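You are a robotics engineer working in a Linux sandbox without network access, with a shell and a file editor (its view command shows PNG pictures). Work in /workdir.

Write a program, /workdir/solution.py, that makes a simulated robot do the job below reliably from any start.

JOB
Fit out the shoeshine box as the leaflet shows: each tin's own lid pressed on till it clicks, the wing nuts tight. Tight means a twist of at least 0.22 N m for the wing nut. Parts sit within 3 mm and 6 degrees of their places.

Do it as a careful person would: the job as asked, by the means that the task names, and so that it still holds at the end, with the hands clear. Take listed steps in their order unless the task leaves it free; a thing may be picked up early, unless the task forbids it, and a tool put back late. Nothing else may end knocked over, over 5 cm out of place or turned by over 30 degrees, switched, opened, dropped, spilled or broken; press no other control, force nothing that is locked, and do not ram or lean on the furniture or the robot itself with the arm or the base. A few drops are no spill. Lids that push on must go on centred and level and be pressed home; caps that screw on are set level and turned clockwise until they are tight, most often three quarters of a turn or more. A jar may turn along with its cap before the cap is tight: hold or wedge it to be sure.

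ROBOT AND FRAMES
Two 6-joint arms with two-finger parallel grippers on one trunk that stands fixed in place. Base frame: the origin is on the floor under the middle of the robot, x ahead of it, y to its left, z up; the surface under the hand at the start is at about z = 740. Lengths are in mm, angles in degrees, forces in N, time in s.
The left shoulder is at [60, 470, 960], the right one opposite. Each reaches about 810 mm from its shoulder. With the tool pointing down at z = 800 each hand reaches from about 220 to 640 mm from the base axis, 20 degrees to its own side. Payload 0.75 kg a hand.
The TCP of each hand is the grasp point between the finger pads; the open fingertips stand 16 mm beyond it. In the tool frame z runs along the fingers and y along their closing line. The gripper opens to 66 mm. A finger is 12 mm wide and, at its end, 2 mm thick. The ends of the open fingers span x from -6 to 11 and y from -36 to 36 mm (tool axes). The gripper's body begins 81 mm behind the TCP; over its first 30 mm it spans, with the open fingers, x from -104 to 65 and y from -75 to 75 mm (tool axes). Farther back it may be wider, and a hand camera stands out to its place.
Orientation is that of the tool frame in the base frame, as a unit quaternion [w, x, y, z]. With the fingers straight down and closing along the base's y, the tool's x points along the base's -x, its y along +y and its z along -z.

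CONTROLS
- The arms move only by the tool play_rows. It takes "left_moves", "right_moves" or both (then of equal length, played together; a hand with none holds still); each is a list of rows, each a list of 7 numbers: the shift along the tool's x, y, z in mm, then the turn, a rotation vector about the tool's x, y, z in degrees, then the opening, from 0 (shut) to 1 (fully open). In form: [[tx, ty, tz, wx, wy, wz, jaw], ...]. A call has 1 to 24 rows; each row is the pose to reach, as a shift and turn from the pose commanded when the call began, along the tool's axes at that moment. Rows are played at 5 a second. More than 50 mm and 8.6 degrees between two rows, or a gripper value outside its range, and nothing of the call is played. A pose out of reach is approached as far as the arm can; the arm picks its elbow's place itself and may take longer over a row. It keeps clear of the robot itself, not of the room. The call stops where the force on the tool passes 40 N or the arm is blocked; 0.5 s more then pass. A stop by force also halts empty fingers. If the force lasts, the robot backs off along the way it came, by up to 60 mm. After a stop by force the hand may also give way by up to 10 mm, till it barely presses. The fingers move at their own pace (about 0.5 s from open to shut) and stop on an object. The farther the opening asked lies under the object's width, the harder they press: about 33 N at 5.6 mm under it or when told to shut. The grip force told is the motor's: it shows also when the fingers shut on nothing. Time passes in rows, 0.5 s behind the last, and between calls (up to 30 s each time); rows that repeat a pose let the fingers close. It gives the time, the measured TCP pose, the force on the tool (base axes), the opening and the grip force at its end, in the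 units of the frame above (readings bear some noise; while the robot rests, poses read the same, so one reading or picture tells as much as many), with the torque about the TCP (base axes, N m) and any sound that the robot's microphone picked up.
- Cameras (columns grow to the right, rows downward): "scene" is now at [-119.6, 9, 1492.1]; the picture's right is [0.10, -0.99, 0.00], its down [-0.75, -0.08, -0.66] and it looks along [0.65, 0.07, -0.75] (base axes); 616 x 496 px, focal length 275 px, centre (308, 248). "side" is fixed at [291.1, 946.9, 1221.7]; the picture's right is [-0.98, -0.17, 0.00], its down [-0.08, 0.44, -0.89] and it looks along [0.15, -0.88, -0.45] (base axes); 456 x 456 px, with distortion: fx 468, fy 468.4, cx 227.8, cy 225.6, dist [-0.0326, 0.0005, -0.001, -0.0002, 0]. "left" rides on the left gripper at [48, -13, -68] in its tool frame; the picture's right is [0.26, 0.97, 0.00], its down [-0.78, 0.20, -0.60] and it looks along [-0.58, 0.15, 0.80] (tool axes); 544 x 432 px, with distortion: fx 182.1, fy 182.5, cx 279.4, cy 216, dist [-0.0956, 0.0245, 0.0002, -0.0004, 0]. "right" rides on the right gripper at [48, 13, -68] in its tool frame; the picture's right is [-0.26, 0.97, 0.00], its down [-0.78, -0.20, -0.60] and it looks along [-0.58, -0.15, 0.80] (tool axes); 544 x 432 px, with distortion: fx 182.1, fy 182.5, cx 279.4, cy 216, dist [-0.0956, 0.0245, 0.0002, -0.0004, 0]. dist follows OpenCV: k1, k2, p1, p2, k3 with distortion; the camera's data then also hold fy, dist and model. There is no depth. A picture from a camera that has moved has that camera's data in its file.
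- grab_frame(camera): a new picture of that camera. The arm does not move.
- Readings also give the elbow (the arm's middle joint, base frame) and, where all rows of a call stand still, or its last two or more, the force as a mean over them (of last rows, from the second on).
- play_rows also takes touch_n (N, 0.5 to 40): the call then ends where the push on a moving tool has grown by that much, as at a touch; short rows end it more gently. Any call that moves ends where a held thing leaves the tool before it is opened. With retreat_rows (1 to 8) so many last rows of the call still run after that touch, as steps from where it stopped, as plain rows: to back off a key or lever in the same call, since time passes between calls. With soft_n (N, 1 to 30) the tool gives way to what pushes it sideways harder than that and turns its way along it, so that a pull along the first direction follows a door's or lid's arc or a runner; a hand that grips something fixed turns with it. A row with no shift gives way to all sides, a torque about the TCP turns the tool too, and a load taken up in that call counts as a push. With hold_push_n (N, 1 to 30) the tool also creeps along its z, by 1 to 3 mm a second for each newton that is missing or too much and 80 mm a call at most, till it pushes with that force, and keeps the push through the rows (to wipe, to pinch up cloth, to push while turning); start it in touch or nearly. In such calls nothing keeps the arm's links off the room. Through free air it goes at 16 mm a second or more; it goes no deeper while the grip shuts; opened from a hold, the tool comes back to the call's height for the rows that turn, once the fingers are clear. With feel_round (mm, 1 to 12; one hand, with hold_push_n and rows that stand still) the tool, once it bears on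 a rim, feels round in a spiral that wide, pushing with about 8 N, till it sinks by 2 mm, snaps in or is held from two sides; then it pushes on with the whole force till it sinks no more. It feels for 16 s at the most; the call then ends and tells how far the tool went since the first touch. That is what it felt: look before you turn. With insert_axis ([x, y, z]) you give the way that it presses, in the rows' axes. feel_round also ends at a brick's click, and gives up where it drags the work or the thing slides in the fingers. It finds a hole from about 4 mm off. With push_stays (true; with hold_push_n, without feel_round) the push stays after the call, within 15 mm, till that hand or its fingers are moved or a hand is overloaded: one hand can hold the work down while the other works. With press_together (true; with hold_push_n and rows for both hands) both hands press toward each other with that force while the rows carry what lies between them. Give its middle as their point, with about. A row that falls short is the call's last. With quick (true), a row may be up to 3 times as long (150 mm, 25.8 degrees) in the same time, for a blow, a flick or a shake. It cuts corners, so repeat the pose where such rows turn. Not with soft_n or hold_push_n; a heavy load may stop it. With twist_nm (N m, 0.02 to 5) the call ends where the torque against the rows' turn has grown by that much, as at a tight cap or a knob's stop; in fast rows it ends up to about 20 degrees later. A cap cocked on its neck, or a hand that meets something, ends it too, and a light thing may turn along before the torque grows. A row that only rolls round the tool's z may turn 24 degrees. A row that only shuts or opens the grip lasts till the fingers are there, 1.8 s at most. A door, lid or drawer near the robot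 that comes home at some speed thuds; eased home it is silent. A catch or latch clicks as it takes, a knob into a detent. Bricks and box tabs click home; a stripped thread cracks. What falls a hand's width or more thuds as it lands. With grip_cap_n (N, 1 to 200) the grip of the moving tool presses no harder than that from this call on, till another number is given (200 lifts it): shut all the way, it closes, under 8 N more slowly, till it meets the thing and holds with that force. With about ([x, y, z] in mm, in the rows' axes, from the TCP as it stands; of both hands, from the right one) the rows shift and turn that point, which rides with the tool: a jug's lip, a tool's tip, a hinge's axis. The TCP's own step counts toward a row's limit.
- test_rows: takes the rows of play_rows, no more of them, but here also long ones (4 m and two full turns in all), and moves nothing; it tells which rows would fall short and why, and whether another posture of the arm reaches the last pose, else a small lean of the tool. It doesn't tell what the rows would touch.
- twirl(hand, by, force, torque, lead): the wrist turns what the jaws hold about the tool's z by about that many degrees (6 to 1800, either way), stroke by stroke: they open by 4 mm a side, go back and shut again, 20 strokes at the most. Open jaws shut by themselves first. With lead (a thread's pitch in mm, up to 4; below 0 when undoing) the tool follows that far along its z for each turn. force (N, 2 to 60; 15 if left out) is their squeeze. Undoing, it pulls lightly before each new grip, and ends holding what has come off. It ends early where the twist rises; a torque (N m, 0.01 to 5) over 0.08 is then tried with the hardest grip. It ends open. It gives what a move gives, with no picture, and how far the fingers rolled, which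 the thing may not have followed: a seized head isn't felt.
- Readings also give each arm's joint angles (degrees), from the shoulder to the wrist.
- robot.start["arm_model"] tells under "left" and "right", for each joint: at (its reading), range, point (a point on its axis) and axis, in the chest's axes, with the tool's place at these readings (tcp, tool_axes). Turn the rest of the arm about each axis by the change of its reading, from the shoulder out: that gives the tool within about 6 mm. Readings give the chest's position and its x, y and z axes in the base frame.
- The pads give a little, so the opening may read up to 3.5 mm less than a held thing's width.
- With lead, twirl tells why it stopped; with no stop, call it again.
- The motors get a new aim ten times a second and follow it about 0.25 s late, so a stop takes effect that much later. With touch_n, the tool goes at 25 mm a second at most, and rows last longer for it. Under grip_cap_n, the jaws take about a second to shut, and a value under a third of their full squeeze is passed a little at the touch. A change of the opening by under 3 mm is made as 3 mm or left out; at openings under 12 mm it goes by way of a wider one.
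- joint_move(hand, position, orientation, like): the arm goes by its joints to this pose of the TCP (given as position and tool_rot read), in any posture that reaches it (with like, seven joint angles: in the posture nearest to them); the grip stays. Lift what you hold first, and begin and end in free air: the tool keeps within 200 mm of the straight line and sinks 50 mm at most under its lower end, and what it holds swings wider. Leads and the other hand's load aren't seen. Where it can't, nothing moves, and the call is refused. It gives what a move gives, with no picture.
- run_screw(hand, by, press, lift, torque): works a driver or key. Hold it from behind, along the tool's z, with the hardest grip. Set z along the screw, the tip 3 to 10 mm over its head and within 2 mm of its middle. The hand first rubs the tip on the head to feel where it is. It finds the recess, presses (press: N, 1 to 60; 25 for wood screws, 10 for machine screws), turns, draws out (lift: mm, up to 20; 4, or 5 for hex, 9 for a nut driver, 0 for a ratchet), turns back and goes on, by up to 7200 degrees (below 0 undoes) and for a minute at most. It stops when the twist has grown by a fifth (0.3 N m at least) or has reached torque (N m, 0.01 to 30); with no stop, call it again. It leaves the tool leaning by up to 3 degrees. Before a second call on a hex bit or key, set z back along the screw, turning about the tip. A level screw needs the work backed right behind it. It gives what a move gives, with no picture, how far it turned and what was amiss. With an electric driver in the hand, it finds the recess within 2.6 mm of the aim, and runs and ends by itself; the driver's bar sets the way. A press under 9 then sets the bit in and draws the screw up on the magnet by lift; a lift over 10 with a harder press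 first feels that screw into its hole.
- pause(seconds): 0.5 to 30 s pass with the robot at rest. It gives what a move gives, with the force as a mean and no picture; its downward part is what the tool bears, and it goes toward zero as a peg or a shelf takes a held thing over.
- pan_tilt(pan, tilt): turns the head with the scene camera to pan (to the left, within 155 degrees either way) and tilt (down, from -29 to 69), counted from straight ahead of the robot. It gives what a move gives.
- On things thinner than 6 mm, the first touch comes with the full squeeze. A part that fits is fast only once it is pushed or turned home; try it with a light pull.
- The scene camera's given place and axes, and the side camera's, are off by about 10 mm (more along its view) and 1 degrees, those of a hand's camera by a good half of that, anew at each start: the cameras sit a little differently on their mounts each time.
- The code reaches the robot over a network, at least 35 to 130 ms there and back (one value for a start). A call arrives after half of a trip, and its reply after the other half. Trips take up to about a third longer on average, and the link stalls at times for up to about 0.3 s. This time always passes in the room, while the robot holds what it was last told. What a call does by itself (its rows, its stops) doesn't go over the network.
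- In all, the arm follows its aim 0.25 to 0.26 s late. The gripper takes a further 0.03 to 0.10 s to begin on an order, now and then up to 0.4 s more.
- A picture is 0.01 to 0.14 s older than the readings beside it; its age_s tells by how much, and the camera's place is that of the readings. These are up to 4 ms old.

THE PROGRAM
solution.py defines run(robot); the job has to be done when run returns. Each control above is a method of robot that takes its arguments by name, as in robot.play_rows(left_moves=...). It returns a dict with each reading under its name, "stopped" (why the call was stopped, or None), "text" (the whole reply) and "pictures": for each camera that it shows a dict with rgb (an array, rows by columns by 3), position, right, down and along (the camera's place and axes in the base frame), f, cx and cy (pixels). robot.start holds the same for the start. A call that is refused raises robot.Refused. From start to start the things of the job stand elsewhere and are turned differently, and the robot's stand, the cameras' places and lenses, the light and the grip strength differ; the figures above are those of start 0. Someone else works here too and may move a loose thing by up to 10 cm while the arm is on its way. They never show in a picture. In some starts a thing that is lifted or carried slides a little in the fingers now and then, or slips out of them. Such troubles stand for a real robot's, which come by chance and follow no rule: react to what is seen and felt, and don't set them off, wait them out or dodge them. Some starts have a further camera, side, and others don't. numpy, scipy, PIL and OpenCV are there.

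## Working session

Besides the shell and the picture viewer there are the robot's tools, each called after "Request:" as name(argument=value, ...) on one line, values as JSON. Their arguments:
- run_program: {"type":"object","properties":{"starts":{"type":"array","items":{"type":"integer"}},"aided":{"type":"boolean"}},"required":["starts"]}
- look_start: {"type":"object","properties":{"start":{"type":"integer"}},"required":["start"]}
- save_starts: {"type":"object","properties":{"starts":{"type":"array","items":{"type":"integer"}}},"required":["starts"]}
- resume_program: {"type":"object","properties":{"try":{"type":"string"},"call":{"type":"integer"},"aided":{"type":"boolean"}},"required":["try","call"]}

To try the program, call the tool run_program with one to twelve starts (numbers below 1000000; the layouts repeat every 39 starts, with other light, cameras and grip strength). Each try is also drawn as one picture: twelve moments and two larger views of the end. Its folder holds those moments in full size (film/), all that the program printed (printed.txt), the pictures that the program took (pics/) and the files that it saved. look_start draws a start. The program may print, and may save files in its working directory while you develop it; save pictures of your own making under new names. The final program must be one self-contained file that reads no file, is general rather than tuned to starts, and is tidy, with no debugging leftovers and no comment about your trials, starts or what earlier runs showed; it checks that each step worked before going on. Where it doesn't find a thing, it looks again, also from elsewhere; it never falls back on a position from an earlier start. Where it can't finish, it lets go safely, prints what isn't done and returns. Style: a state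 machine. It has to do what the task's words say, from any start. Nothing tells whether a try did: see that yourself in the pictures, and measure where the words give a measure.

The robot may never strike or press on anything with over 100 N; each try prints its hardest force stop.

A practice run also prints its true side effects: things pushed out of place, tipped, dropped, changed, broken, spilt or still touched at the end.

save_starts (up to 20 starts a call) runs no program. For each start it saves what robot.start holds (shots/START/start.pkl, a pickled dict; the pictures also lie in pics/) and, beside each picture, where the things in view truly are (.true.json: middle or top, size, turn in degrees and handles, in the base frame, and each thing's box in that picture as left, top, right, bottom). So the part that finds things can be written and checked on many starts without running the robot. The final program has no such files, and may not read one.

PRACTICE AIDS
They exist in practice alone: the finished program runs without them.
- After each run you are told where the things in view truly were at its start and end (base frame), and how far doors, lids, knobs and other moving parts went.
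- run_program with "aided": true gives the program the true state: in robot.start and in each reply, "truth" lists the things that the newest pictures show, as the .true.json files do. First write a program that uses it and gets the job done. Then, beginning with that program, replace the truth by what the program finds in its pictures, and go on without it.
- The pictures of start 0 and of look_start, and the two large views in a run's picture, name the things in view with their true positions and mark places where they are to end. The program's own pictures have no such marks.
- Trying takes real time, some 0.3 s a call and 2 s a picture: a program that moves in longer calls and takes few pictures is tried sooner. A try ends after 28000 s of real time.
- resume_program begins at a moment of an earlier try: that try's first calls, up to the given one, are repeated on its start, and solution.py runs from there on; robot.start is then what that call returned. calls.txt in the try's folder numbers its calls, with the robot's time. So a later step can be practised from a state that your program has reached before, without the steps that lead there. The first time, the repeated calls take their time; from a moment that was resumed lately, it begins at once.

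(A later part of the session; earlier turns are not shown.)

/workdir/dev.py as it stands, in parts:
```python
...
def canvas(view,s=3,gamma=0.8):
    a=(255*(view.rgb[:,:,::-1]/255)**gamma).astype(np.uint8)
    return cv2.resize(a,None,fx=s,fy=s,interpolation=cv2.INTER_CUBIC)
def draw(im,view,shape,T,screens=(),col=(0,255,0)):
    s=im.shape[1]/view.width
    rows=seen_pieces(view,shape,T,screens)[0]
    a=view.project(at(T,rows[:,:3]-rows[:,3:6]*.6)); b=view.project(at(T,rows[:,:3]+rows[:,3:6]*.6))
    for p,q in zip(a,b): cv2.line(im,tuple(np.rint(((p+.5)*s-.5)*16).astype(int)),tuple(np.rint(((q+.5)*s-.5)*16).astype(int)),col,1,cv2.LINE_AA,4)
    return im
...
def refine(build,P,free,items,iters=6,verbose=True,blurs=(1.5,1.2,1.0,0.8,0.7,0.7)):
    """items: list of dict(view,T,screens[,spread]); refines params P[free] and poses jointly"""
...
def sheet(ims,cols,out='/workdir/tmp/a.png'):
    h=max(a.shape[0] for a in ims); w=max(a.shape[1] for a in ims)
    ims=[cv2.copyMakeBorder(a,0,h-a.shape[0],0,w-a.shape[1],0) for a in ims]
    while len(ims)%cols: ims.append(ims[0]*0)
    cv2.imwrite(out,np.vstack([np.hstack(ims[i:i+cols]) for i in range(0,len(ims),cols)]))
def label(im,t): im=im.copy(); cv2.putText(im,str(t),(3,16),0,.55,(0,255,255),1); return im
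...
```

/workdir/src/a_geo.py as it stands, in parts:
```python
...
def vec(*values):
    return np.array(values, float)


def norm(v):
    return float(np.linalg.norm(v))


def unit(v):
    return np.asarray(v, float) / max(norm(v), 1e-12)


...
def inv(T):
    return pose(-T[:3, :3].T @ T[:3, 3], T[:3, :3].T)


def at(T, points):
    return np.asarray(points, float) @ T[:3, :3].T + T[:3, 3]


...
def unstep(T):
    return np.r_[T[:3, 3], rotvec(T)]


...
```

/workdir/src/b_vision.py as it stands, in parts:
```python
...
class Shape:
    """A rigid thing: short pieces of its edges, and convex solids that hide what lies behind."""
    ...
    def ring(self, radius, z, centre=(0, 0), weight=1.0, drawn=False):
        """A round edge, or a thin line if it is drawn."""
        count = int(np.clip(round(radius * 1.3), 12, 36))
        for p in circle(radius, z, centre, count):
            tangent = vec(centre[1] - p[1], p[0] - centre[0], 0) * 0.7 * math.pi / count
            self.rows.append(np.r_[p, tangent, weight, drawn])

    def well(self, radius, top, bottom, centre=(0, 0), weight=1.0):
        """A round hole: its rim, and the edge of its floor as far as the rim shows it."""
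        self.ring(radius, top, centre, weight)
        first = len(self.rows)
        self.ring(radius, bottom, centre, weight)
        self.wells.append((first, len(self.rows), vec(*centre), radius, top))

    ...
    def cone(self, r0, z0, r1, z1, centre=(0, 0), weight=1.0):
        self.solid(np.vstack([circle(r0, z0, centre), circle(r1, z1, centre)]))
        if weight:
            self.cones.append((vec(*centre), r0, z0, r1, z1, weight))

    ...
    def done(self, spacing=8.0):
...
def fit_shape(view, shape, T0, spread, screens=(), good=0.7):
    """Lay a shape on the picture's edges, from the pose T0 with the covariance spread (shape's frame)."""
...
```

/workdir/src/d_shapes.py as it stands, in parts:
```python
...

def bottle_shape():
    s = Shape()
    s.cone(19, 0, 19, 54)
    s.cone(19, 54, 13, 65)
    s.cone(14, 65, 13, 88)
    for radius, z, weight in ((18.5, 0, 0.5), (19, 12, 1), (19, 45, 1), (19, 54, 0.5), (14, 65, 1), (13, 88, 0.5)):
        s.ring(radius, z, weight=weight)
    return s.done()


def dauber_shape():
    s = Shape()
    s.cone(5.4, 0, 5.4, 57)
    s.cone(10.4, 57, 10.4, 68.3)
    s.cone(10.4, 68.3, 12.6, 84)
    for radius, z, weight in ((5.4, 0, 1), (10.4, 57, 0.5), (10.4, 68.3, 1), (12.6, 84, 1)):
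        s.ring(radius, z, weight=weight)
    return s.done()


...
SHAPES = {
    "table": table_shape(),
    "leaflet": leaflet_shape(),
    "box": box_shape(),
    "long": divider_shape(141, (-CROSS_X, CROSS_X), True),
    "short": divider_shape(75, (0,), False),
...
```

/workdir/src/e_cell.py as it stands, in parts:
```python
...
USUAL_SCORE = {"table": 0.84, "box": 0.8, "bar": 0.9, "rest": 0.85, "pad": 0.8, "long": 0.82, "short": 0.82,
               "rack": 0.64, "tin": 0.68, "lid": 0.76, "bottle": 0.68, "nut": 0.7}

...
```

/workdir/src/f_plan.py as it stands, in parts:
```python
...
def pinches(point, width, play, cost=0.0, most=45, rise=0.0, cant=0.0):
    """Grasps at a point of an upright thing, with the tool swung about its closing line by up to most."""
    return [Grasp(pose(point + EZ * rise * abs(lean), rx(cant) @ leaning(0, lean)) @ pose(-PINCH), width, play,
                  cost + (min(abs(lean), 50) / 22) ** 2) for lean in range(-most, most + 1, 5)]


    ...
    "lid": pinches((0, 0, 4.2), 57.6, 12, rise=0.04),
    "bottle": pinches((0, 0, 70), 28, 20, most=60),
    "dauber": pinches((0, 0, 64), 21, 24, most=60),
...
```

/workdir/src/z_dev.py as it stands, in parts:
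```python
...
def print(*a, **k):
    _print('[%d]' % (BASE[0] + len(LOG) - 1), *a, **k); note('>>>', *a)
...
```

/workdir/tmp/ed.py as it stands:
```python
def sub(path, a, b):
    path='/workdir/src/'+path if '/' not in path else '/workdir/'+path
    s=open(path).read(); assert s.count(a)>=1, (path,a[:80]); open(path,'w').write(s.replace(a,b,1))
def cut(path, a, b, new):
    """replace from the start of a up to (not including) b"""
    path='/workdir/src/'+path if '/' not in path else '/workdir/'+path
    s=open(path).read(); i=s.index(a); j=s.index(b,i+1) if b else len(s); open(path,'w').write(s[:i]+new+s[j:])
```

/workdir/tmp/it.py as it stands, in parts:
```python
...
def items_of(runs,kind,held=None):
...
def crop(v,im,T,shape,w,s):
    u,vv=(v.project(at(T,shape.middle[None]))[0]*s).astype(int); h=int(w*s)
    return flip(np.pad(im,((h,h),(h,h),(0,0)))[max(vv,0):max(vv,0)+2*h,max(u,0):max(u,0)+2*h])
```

View /workdir/tmp/a.png

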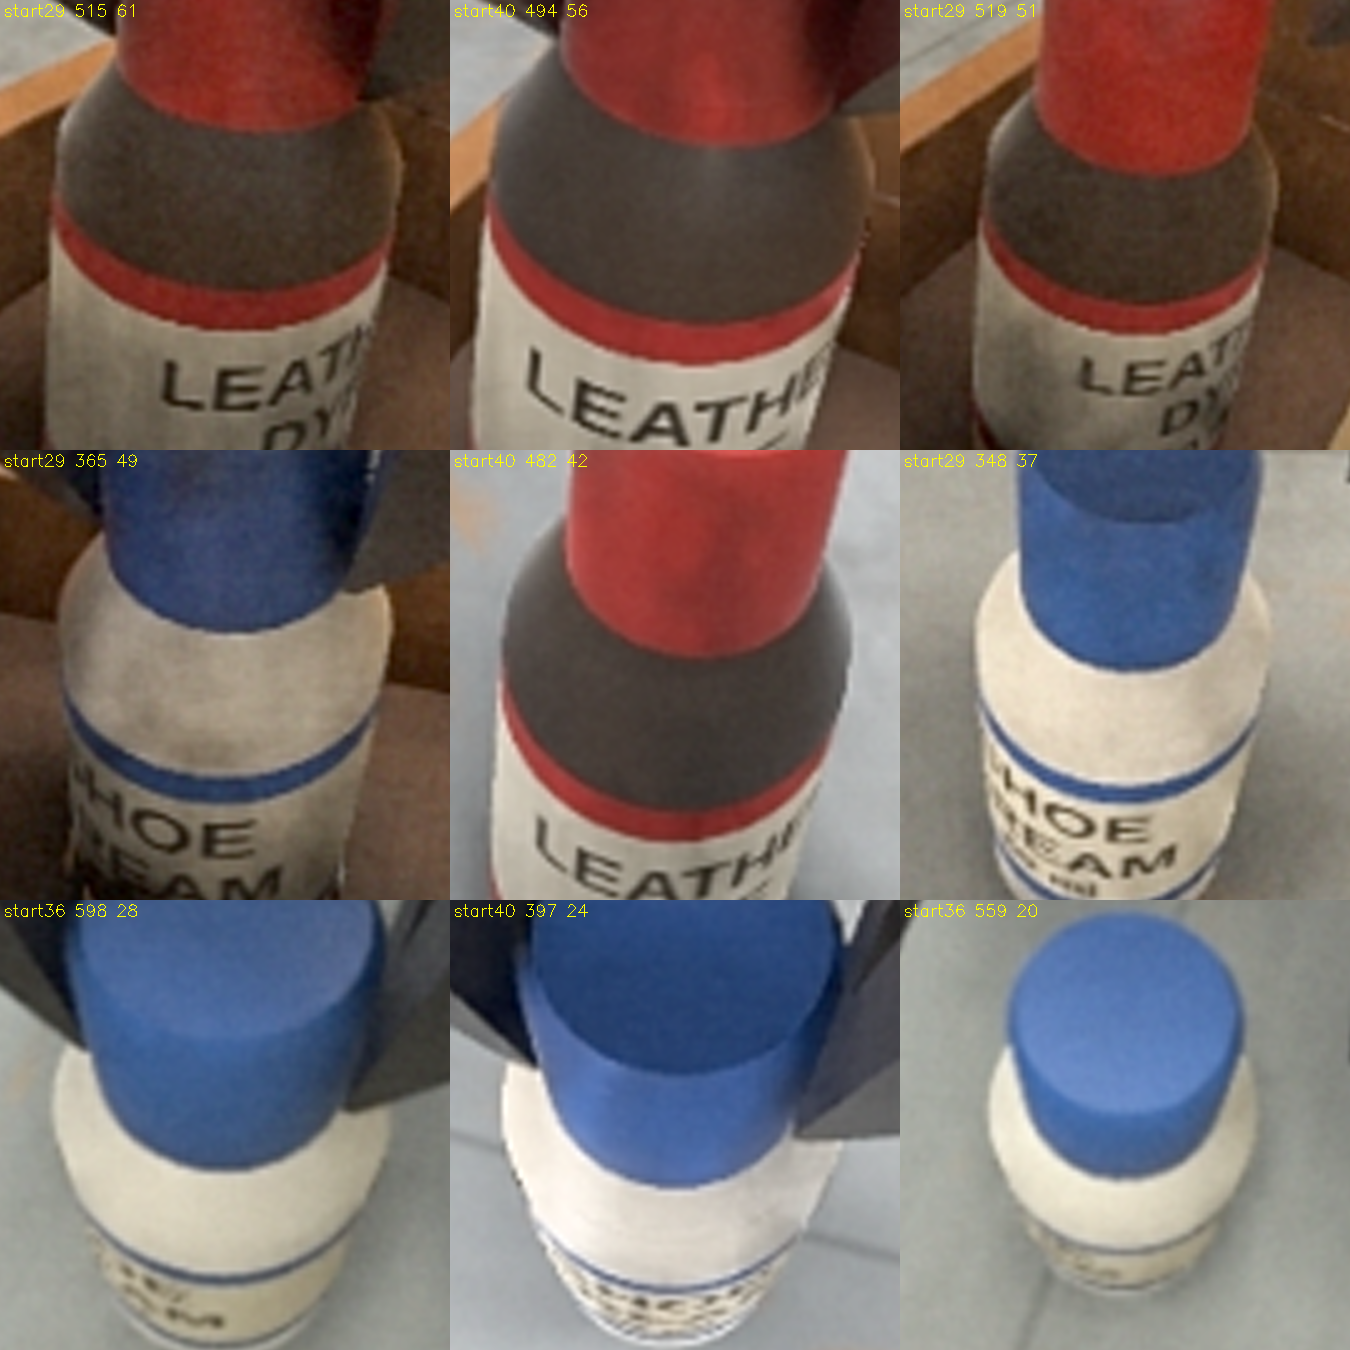

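```bash
cd /workdir && cat > tmp/b2.py <<'E'
from tmp.it import *
its=[i for i in items_of(['033*','032*','02[0-4]*'],'bottle') if i['T'] is not None and norm(i['T'][:3,3])<330 and not (i['run'].endswith('33_start36') and i['held'] and i['call']>363)]
def ang(i): 
    r=unit(at(i['T'],vec(0,0,60))); return math.degrees(math.acos(abs(r@i['T'][:3,2])))
def build(rb,zs,rn,zc,rc,zt,rt,s1,s2,s3,s4,rf):
    s=Shape()
    s.cone(rb,1,rb,zs); s.cone(rb,zs,rn,zc); s.cone(rc,zc,rc,zt); s.cone(rc,zt,rt,88,weight=0)
    for r,z,w in ((rf,0,.5),(rb,s1,.5),(rb,s2,.5),(rb,s3,.5),(rb,s4,.5),(rc,zc,1),(rt,88,1)): s.ring(r+.0,z,weight=w)
    return s.done()
P=dict(rb=19,zs=54,rn=13,zc=65,rc=14,zt=86,rt=13,s1=8,s2=12,s3=42,s4=46,rf=18.5)
I=[dict(view=pic(i['path']),T=i['T'],screens=i['screens'],spread=np.diag(vec(2,2,2,2,2,.1)**2),a=ang(i),run=i['run'],call=i['call']) for i in its if ang(i)>33]
print(len(I))
ims=[]
for k in range(3): refine(build,P,list(P),I,blurs=(3,2,1.5,1,.8,.8) if k==0 else (1.5,1,.8))
S=build(**P)
for i in sorted(I,key=lambda i:-i['a'])[::max(1,len(I)//6)][:6]:
    v=i['view']; im=canvas(v,3); draw(im,v,S,i['T'],i['screens']); ims.append(label(crop(v,im,i['T'],S,80,3),'%s %d %.0f'%(i['run'][-7:],i['call'],i['a'])))
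sheet(ims,3)
E
./py tmp/b2.py
```

```text
36
score 0.784 rb=19.25(0.05) zs=52.53(0.26) rn=13.40(0.17) zc=64.91(0.08) rc=13.43(0.05) zt=86.00(3.00) rt=11.83(0.05) s1=7.98(0.27) s2=10.55(0.22) s3=40.95(0.15) s4=45.92(0.13) rf=18.91(0.13)
score 0.843 rb=19.38(0.05) zs=52.92(0.27) rn=13.31(0.21) zc=64.77(0.08) rc=13.56(0.05) zt=86.01(3.00) rt=12.03(0.06) s1=10.30(0.20) s2=10.30(0.20) s3=40.92(0.14) s4=45.82(0.13) rf=18.98(0.12)
score 0.847 rb=19.39(0.05) zs=53.44(0.26) rn=12.90(0.22) zc=64.76(0.08) rc=13.56(0.05) zt=86.01(3.00) rt=12.04(0.06) s1=10.31(0.21) s2=10.31(0.21) s3=40.93(0.14) s4=45.82(0.13) rf=18.99(0.12)
```

View /workdir/tmp/a.png

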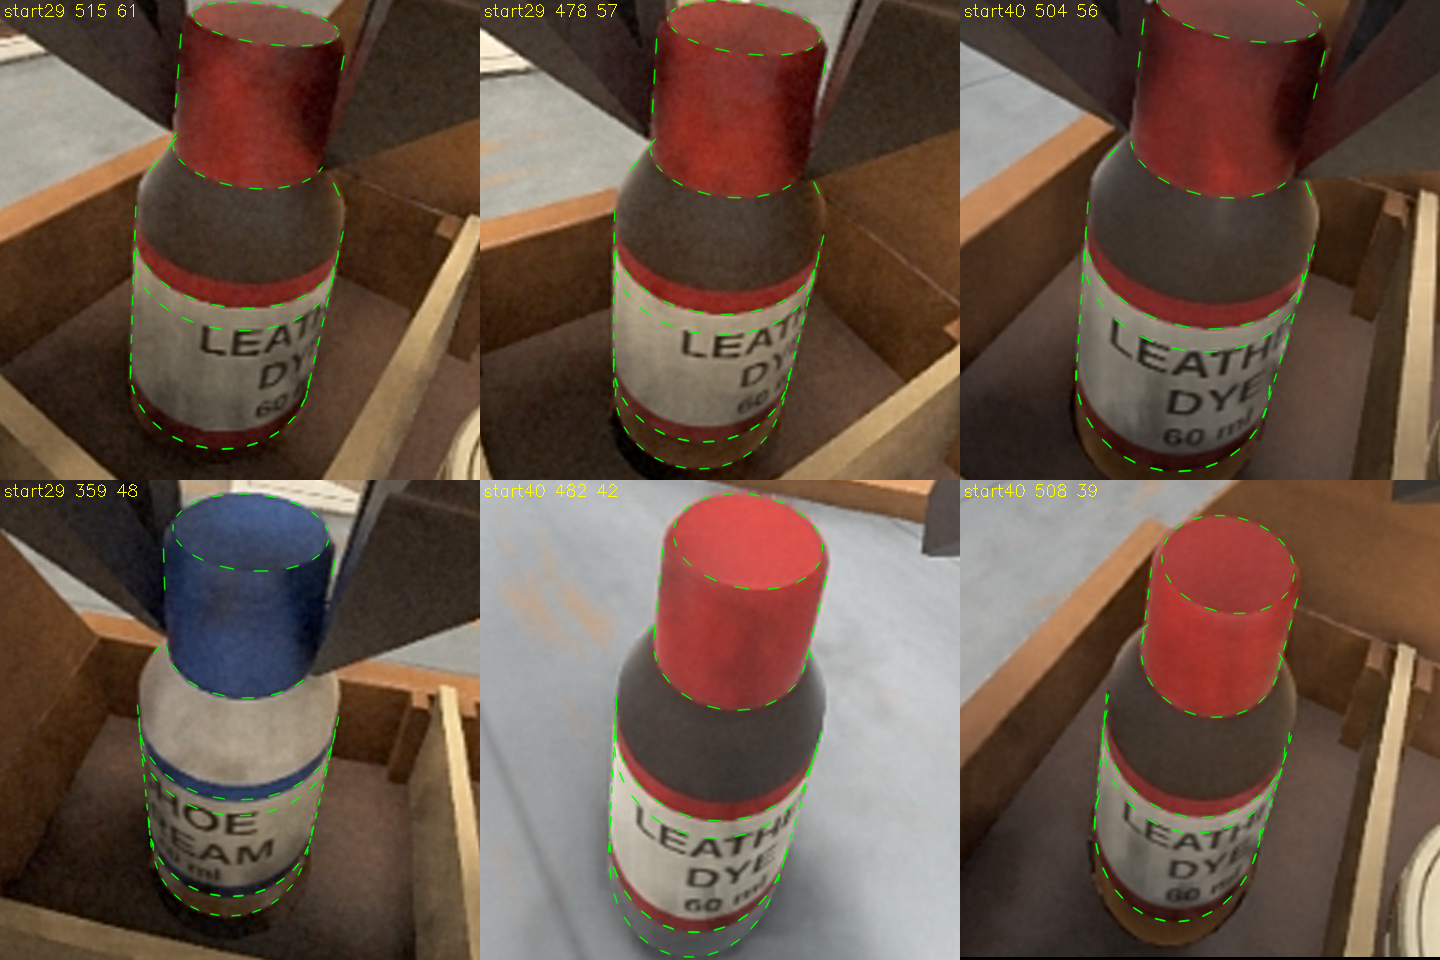

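```bash
cd /workdir && cat > tmp/b2.py <<'E'
from tmp.it import *
its=[i for i in items_of(['033*','032*','02[0-4]*'],'bottle') if i['T'] is not None and norm(i['T'][:3,3])<330 and not (i['run'].endswith('33_start36') and i['held'] and i['call']>363)]
def ang(i): 
    r=unit(at(i['T'],vec(0,0,60))); return math.degrees(math.acos(abs(r@i['T'][:3,2])))
def build(rb,zs,rn,zc,rc,zt,rt,s1,s2,s3,s4,rf,rs):
    s=Shape()
    s.cone(rb,1,rb,zs); s.cone(rs,zs,rn,zc); s.cone(rc,zc,rc,zt); s.cone(rc,zt,rt,88,weight=0)
    for r,z,w in ((rf,0,.5),(rb,s1,.5),(rb,s2,.5),(rb,s3,.5),(rb,s4,.5),(rc,zc,1),(rt,88,1)): s.ring(r+.0,z,weight=w)
    return s.done()
P=dict(rb=19.3,zs=56,rn=13.5,zc=64.8,rc=13.5,zt=85,rt=12,s1=10.3,s2=14.7,s3=45.8,s4=50.2,rf=19,rs=19)
I=[dict(view=pic(i['path']),T=i['T'],screens=i['screens'],spread=np.diag(vec(2,2,2,2,2,.1)**2),a=ang(i),run=i['run'],call=i['call']) for i in its]
print(len(I))
ims=[]
refine(build,P,['rc'],I,blurs=(3,2,1.5,1,.8,.8))
for k in range(2): refine(build,P,list(P),[i for i in I if i['a']>30],blurs=(1.5,1,.8))
refine(build,P,['rc'],I,blurs=(3,2,1.5,1,.8,.8))
S=build(**P)
for i in sorted(I,key=lambda i:-i['a'])[::max(1,len(I)//6)][:6]:
    v=i['view']; im=canvas(v,3); draw(im,v,S,i['T'],i['screens']); ims.append(label(crop(v,im,i['T'],S,80,3),'%s %d %.0f'%(i['run'][-7:],i['call'],i['a'])))
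sheet(ims,3)
E
./py tmp/b2.py
```

```text
57
score 0.835 rc=13.54(0.02)
score 0.863 rb=19.41(0.05) zs=55.61(2.59) rn=13.19(0.32) zc=64.68(0.08) rc=13.60(0.05) zt=85.00(3.00) rt=12.12(0.06) s1=10.27(0.21) s2=15.17(0.19) s3=45.68(0.13) s4=50.56(0.12) rf=18.98(0.12) rs=18.28(1.52)
score 0.864 rb=19.41(0.05) zs=55.62(2.65) rn=13.03(0.22) zc=64.67(0.08) rc=13.60(0.05) zt=85.01(3.00) rt=12.11(0.06) s1=10.27(0.20) s2=15.17(0.19) s3=45.67(0.13) s4=50.56(0.12) rf=18.99(0.12) rs=18.23(1.42)
score 0.850 rc=13.59(0.02)
```

View /workdir/tmp/a.png

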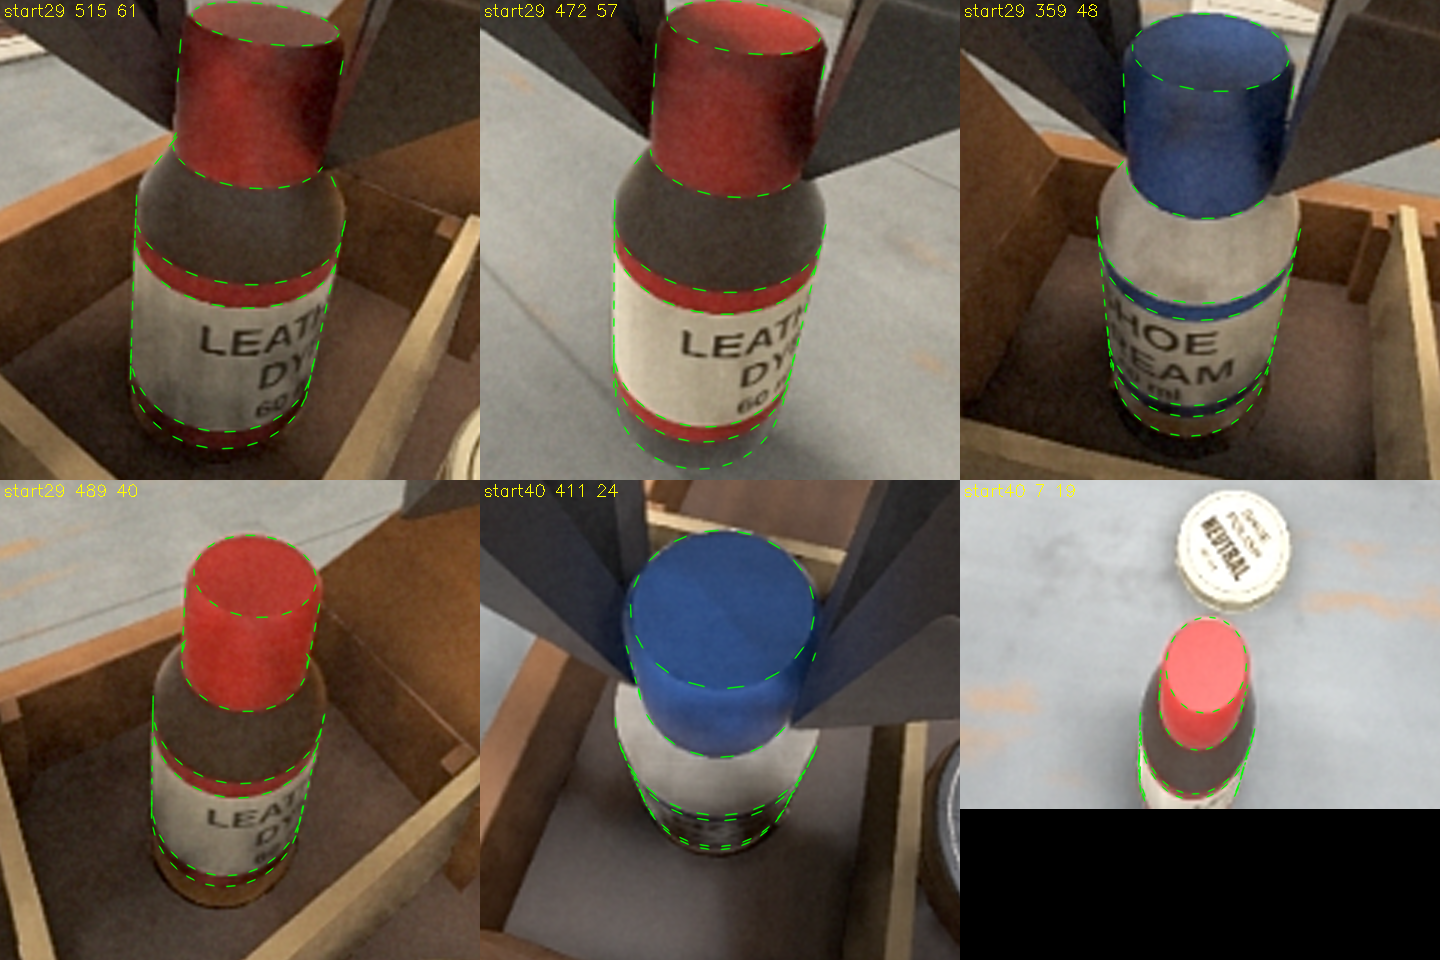

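```bash
cd /workdir && cat > tmp/e1.py <<'E'
from tmp.ed import *
cut('src/d_shapes.py','def bottle_shape():','def dauber_shape','''def bottle_shape():
    s = Shape()
    s.cone(19.3, 0, 19.3, 56)
    s.cone(19.3, 56, 13, 64.7, weight=0)
    s.cone(13.55, 64.7, 13.55, 85)
    s.cone(13.55, 85, 12.1, 88, weight=0)
    for z in (0, 10.3, 15.2, 45.7, 50.6):
        s.ring(19.3 if z else 19, z, weight=0.4)
    s.ring(13.55, 64.7)
    s.ring(12.1, 88)
    return s.done()


''')
sub('src/e_cell.py','"bottle": 0.68','"bottle": 0.82')
sub('src/f_plan.py','"bottle": pinches((0, 0, 70), 28,','"bottle": pinches((0, 0, 70), 27.5,')
E
cat tmp/ed.py; ./py tmp/e1.py; grep -n -A14 "def bottle_shape" src/d_shapes.py | tail -4
cat > tmp/b1.py <<'E'
from tmp.it import *
kind=sys.argv[1]; w=float(sys.argv[2]); s=float(sys.argv[3]); n=int(sys.argv[4]); cols=int(sys.argv[5])
its=[i for i in items_of(['033*','032*'],kind) if i['T'] is not None and norm(i['T'][:3,3])<230]
def ang(i): 
    r=unit(at(i['T'],SHAPES[kind].middle)); return math.degrees(math.acos(abs(r@i['T'][:3,2])))
its.sort(key=lambda i:-ang(i)); print(len(its))
ims=[]
for i in its[::max(1,len(its)//n)][:n]:
    v=pic(i['path']); im=canvas(v,s); draw(im,v,SHAPES[kind],i['T'],i['screens'])
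    ims.append(label(crop(v,im,i['T'],SHAPES[kind],w,s),'%s %d %.0f %.2f'%(i['run'][-7:],i['call'],ang(i),i['score'])))
sheet(ims,cols)
E
./py tmp/b1.py dauber 70 3 6 3
```

```text
def sub(path, a, b):
    path='/workdir/src/'+path if '/' not in path else '/workdir/'+path
    s=open(path).read(); assert s.count(a)>=1, (path,a[:80]); open(path,'w').write(s.replace(a,b,1))
def cut(path, a, b, new):
    """replace from the start of a up to (not including) b"""
    path='/workdir/src/'+path if '/' not in path else '/workdir/'+path
    s=open(path).read(); i=s.index(a); j=s.index(b,i+1) if b else len(s); open(path,'w').write(s[:i]+new+s[j:])
96-
97-
98-def dauber_shape():
99-    s = Shape()
44
```

View /workdir/tmp/a.png

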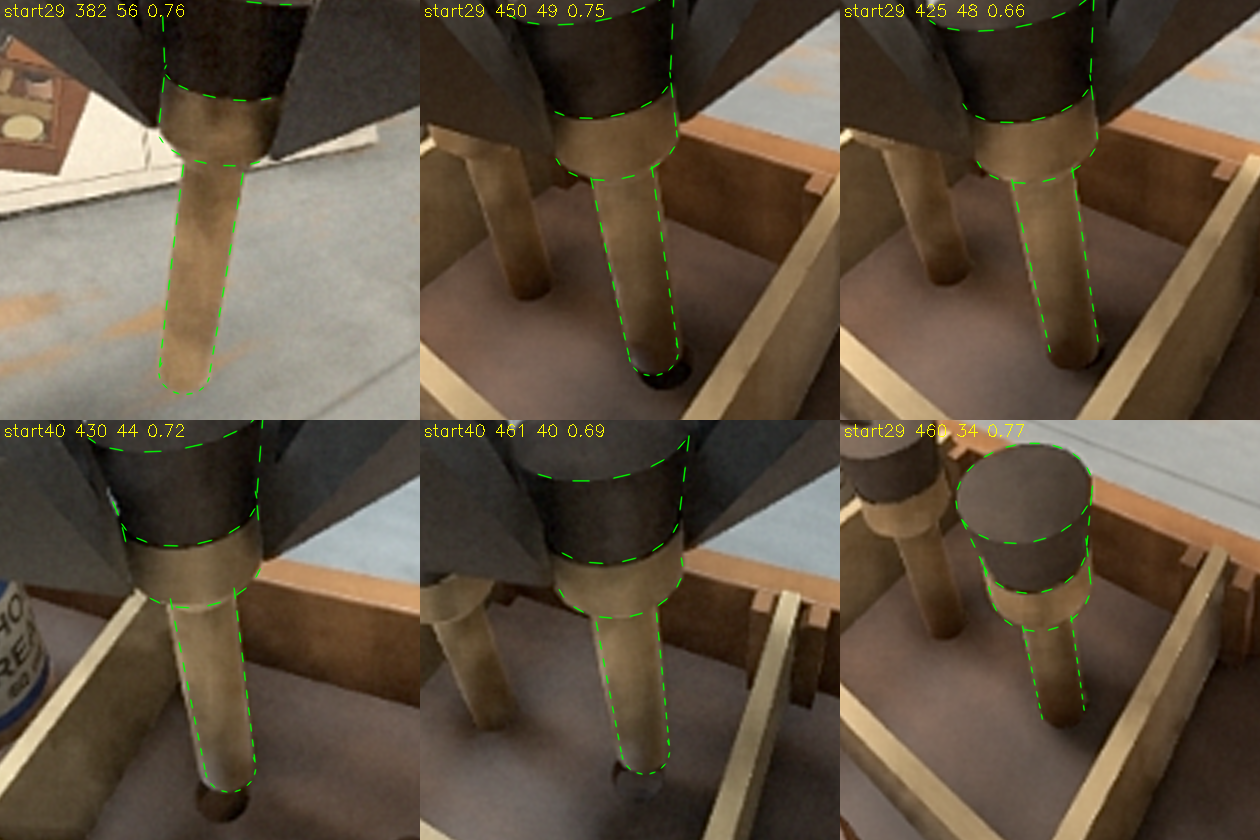

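```bash
cd /workdir && cat > tmp/b3.py <<'E'
from tmp.it import *
its=[i for i in items_of(['033*','032*','02[0-4]*'],'dauber') if i['T'] is not None and norm(i['T'][:3,3])<260]
def build(r0,r1,z1,r2,r3,z2,r4,r5,rf):
    s=Shape()
    s.cone(r0,0,r1,z1); s.cone(r2,z1,r3,z2); s.cone(r4,z2,r5,84)
    for r,z,w in ((rf,0,1),(r2,z1,.5),(r4,z2,1),(r5,84,1)): s.ring(r,z,weight=w)
    return s.done()
P=dict(r0=5.4,r1=5.5,z1=57,r2=10.4,r3=10.4,z2=68.3,r4=10.4,r5=12.6,rf=5.2)
I=[dict(view=pic(i['path']),T=i['T'],screens=i['screens'],spread=np.diag(vec(2,2,2,2,2,.1)**2)) for i in its]
print(len(I))
refine(build,P,['r3'],I,blurs=(1,.8,.8,.7))
for k in range(2): refine(build,P,[k for k in P if k!='r3'],I,blurs=(1.5,1,.8,.7))
E
./py tmp/b3.py; ./py tmp/b1.py tin 75 3 9 3
```

```text
44
score 0.768 r3=11.04(0.08)
score 0.795 r0=5.25(0.04) r1=5.79(0.04) z1=57.82(0.11) r2=10.70(0.06) z2=68.07(0.07) r4=10.57(0.05) r5=12.36(0.05) rf=5.51(0.07)
score 0.796 r0=5.23(0.04) r1=5.87(0.04) z1=57.76(0.11) r2=10.77(0.07) z2=68.01(0.07) r4=10.64(0.05) r5=12.41(0.06) rf=5.60(0.07)
92
```

View /workdir/tmp/a.png

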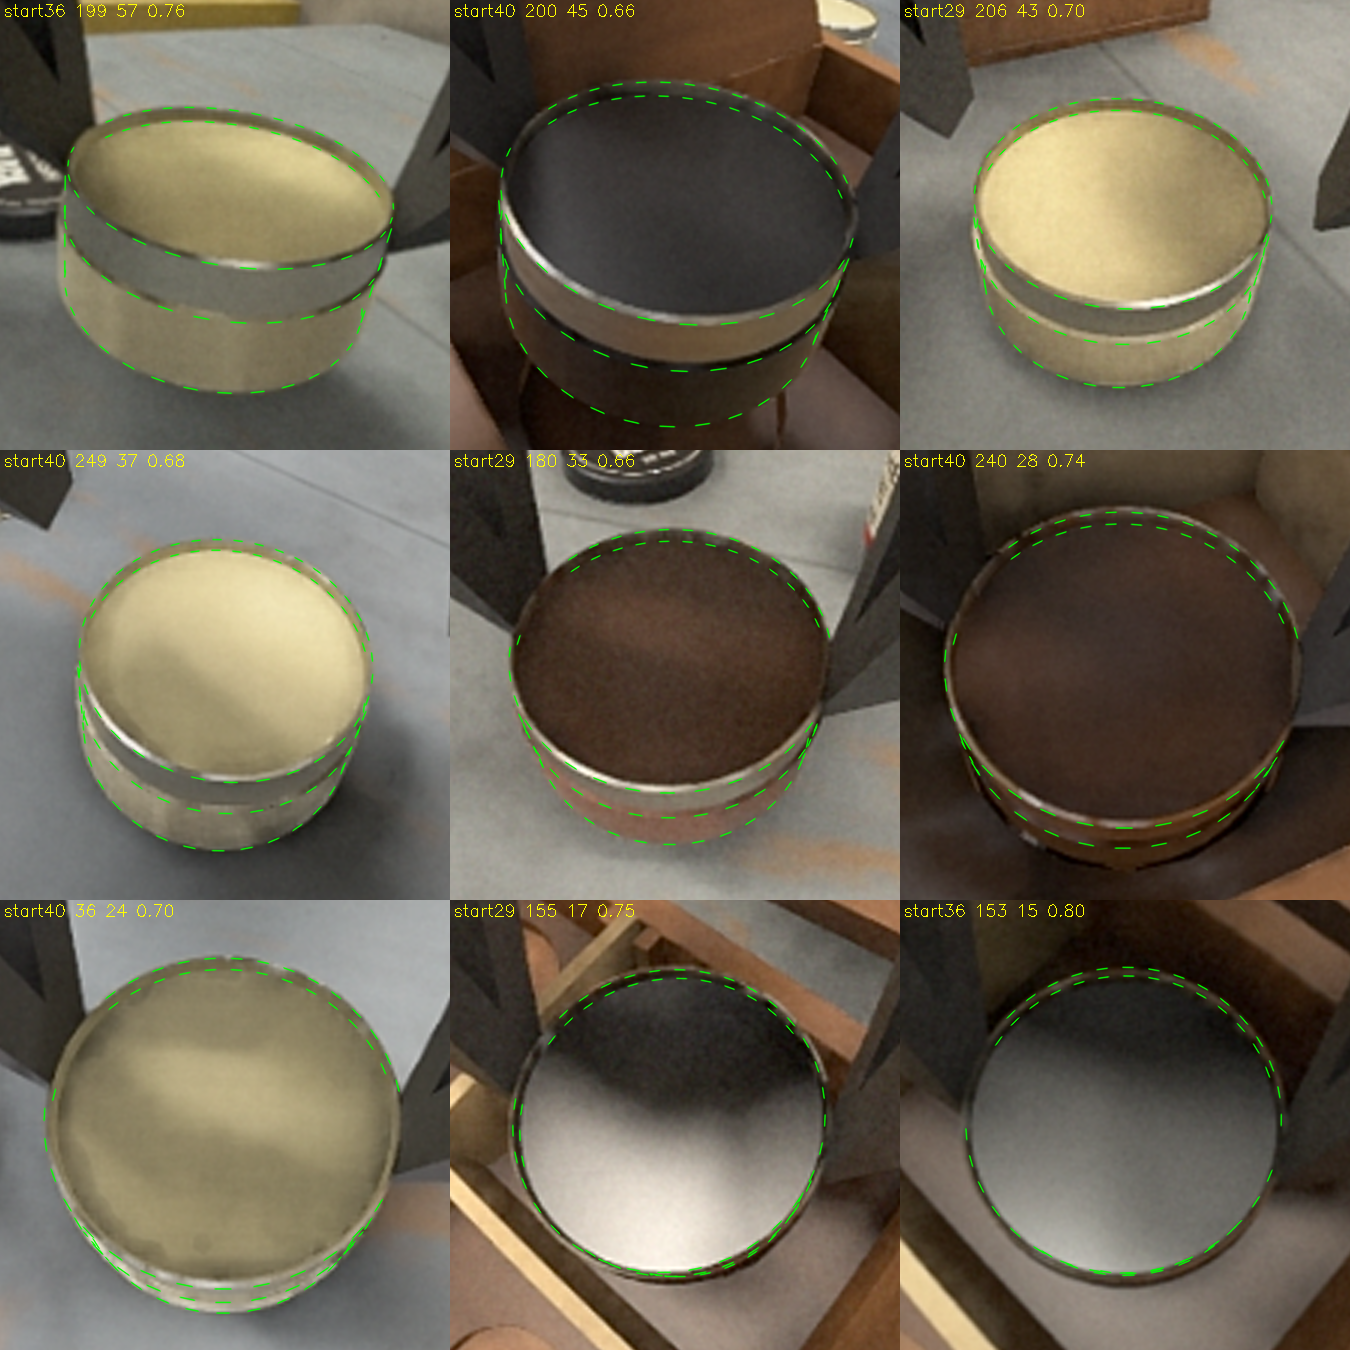

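```bash
cd /workdir && cat > tmp/b4.py <<'E'
from tmp.it import *
its=[i for i in items_of(['033*','032*','031*','030*','029*'],'tin') if i['T'] is not None and norm(i['T'][:3,3])<200 and i['score']>.6]
def ang(i): 
    r=unit(at(i['T'],vec(0,0,11))); return math.degrees(math.acos(abs(r@i['T'][:3,2])))
def build(rb,rf,zs,rs,rn,ro,zo,ri,zp):
    s=Shape()
    s.cone(rb,0,rb,zs); s.cone(rn,zs,rn,zo)
    s.ring(rf,0); s.ring(rs,zs,weight=.5); s.ring(ro,zo); s.well(ri,22,zp)
    return s.done()
P=dict(rb=27.8,rf=27.6,zs=13.8,rs=27.8,rn=26.8,ro=26.9,zo=21.5,ri=25.8,zp=19.5)
I=[dict(view=pic(i['path']),T=i['T'],screens=i['screens'],spread=np.diag(vec(2,2,2,2,2,.1)**2),a=ang(i),run=i['run'],call=i['call']) for i in its]
print(len(I))
refine(build,P,['rn'],I,blurs=(2,1.5,1,.8,.8,.7))
for k in range(3): refine(build,P,[k for k in P if k not in('rn',)],[i for i in I if i['a']>22],blurs=(1,.8,.7,.6))
refine(build,P,['rn'],I,blurs=(2,1.5,1,.8,.8,.7))
S=build(**P); ims=[]
for i in sorted(I,key=lambda i:-i['a'])[::max(1,len(I)//6)][:6]:
    v=i['view']; im=canvas(v,3.4); draw(im,v,S,i['T'],i['screens']); ims.append(label(crop(v,im,i['T'],S,66,3.4),'%s %d %.0f'%(i['run'][-7:],i['call'],i['a'])))
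sheet(ims,3)
E
./py tmp/b4.py
```

```text
200
score 0.720 rn=26.90(0.02)
score 0.742 rb=27.81(0.02) rf=27.38(0.02) zs=13.65(0.05) rs=27.78(0.02) ro=26.96(0.02) zo=21.22(0.02) ri=26.09(0.02) zp=18.98(0.02)
score 0.750 rb=27.79(0.02) rf=27.36(0.02) zs=13.62(0.05) rs=27.77(0.02) ro=26.95(0.02) zo=21.19(0.02) ri=26.09(0.02) zp=19.00(0.02)
score 0.751 rb=27.79(0.02) rf=27.34(0.02) zs=13.61(0.05) rs=27.76(0.02) ro=26.94(0.02) zo=21.18(0.02) ri=26.09(0.02) zp=19.00(0.02)
score 0.761 rn=26.92(0.02)
```

View /workdir/tmp/a.png

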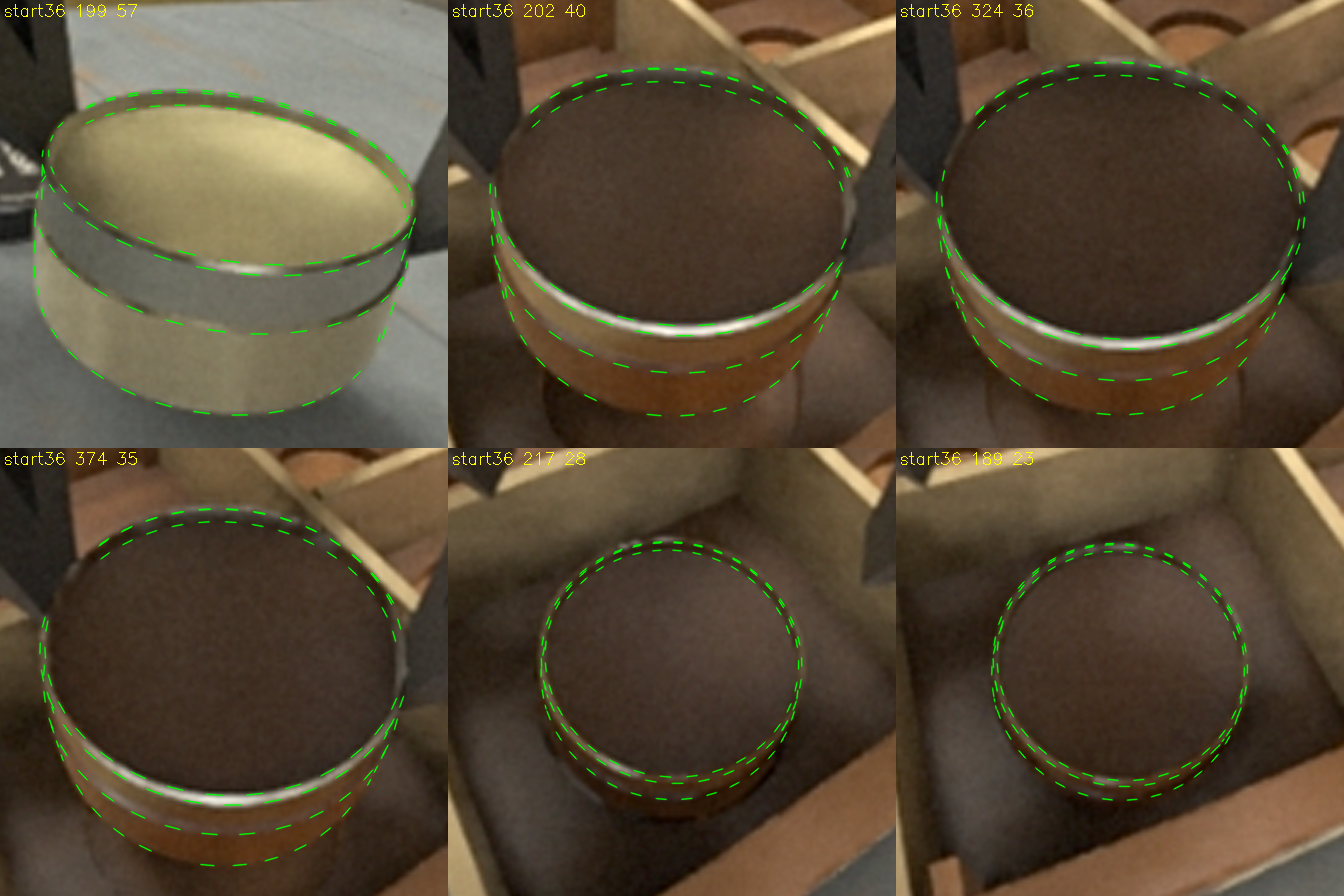

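```bash
cd /workdir && cat > tmp/b5.py <<'E'
from tmp.it import *
def tin(k=1.0,w=1):
    s=Shape()
    s.cone(27.8*k,0,27.8*k,13.6); s.cone(26.9*k,13.6,26.9*k,21.2)
    s.ring(27.35*k,0); s.ring(27.77*k,13.6,weight=.5); s.ring(26.95*k,21.2,weight=w); s.well(26.1*k,22,19,weight=w)
    return s.done()
def daub(k=1.0):
    s=Shape()
    s.cone(5.25*k,0,5.8*k,57.8); s.cone(10.7*k,57.8,10.7*k,68); s.cone(10.6*k,68,12.4*k,84)
    for r,z,w in ((5.4,0,1),(10.7,57.8,.5),(10.6,68,1),(12.4,84,1)): s.ring(r*k,z,weight=w)
    return s.done()
for kind,shapes in (('tin',dict(old=SHAPES['tin'],new=tin(),new99=tin(.993),new7=tin(1,.7))),('dauber',dict(old=SHAPES['dauber'],new=daub(),new99=daub(.99))),('bottle',dict(new=SHAPES['bottle'])),('lid',dict(old=SHAPES['lid']))):
    its=[i for i in items_of(['033*','032*'],kind,False) if i['T'] is not None and norm(i['T'][:3,3])<230 and i['spread'][2,2]<1.5]
    its=list({(i['run'],i['call']):i for i in its[::-1]}.values())
    for nm,S in shapes.items():
        out=[]
        for i in its:
            v=pic(i['path']); f=fit_shape(v,S,i['T0'],np.diag(vec(3,3,3,4,4,.1)**2),i['screens'],.75)
            if f: d=unstep(inv(i['T0'])@f.T); out.append((d[2],norm(d[3:5]),f.score))
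        o=np.array(out); print(kind,nm,len(o),'dz med %.2f mad %.2f max %.1f | tilt med %.1f p90 %.1f | score %.2f p10 %.2f'%(np.median(o[:,0]),np.median(abs(o[:,0]-np.median(o[:,0]))),abs(o[:,0]).max(),np.median(o[:,1]),np.percentile(o[:,1],90),np.median(o[:,2]),np.percentile(o[:,2],10)))
E
./py tmp/b5.py
```

```text
tin old 34 dz med -0.94 mad 0.88 max 7.8 | tilt med 1.5 p90 4.4 | score 0.75 p10 0.70
tin new 34 dz med -0.43 mad 1.11 max 8.7 | tilt med 0.9 p90 4.6 | score 0.76 p10 0.66
tin new99 34 dz med 0.02 mad 1.04 max 6.8 | tilt med 0.9 p90 4.7 | score 0.76 p10 0.67
tin new7 34 dz med -0.45 mad 1.04 max 8.8 | tilt med 0.9 p90 3.6 | score 0.76 p10 0.67
dauber old 12 dz med -0.87 mad 0.26 max 1.7 | tilt med 0.6 p90 0.9 | score 0.76 p10 0.73
dauber new 12 dz med -0.35 mad 0.20 max 1.1 | tilt med 1.0 p90 1.4 | score 0.81 p10 0.78
dauber new99 12 dz med 0.18 mad 0.25 max 0.7 | tilt med 1.2 p90 1.7 | score 0.81 p10 0.78
bottle new 24 dz med 0.83 mad 0.20 max 2.1 | tilt med 0.4 p90 0.8 | score 0.83 p10 0.80
lid old 39 dz med -0.59 mad 0.47 max 5.2 | tilt med 0.3 p90 1.8 | score 0.86 p10 0.78
```

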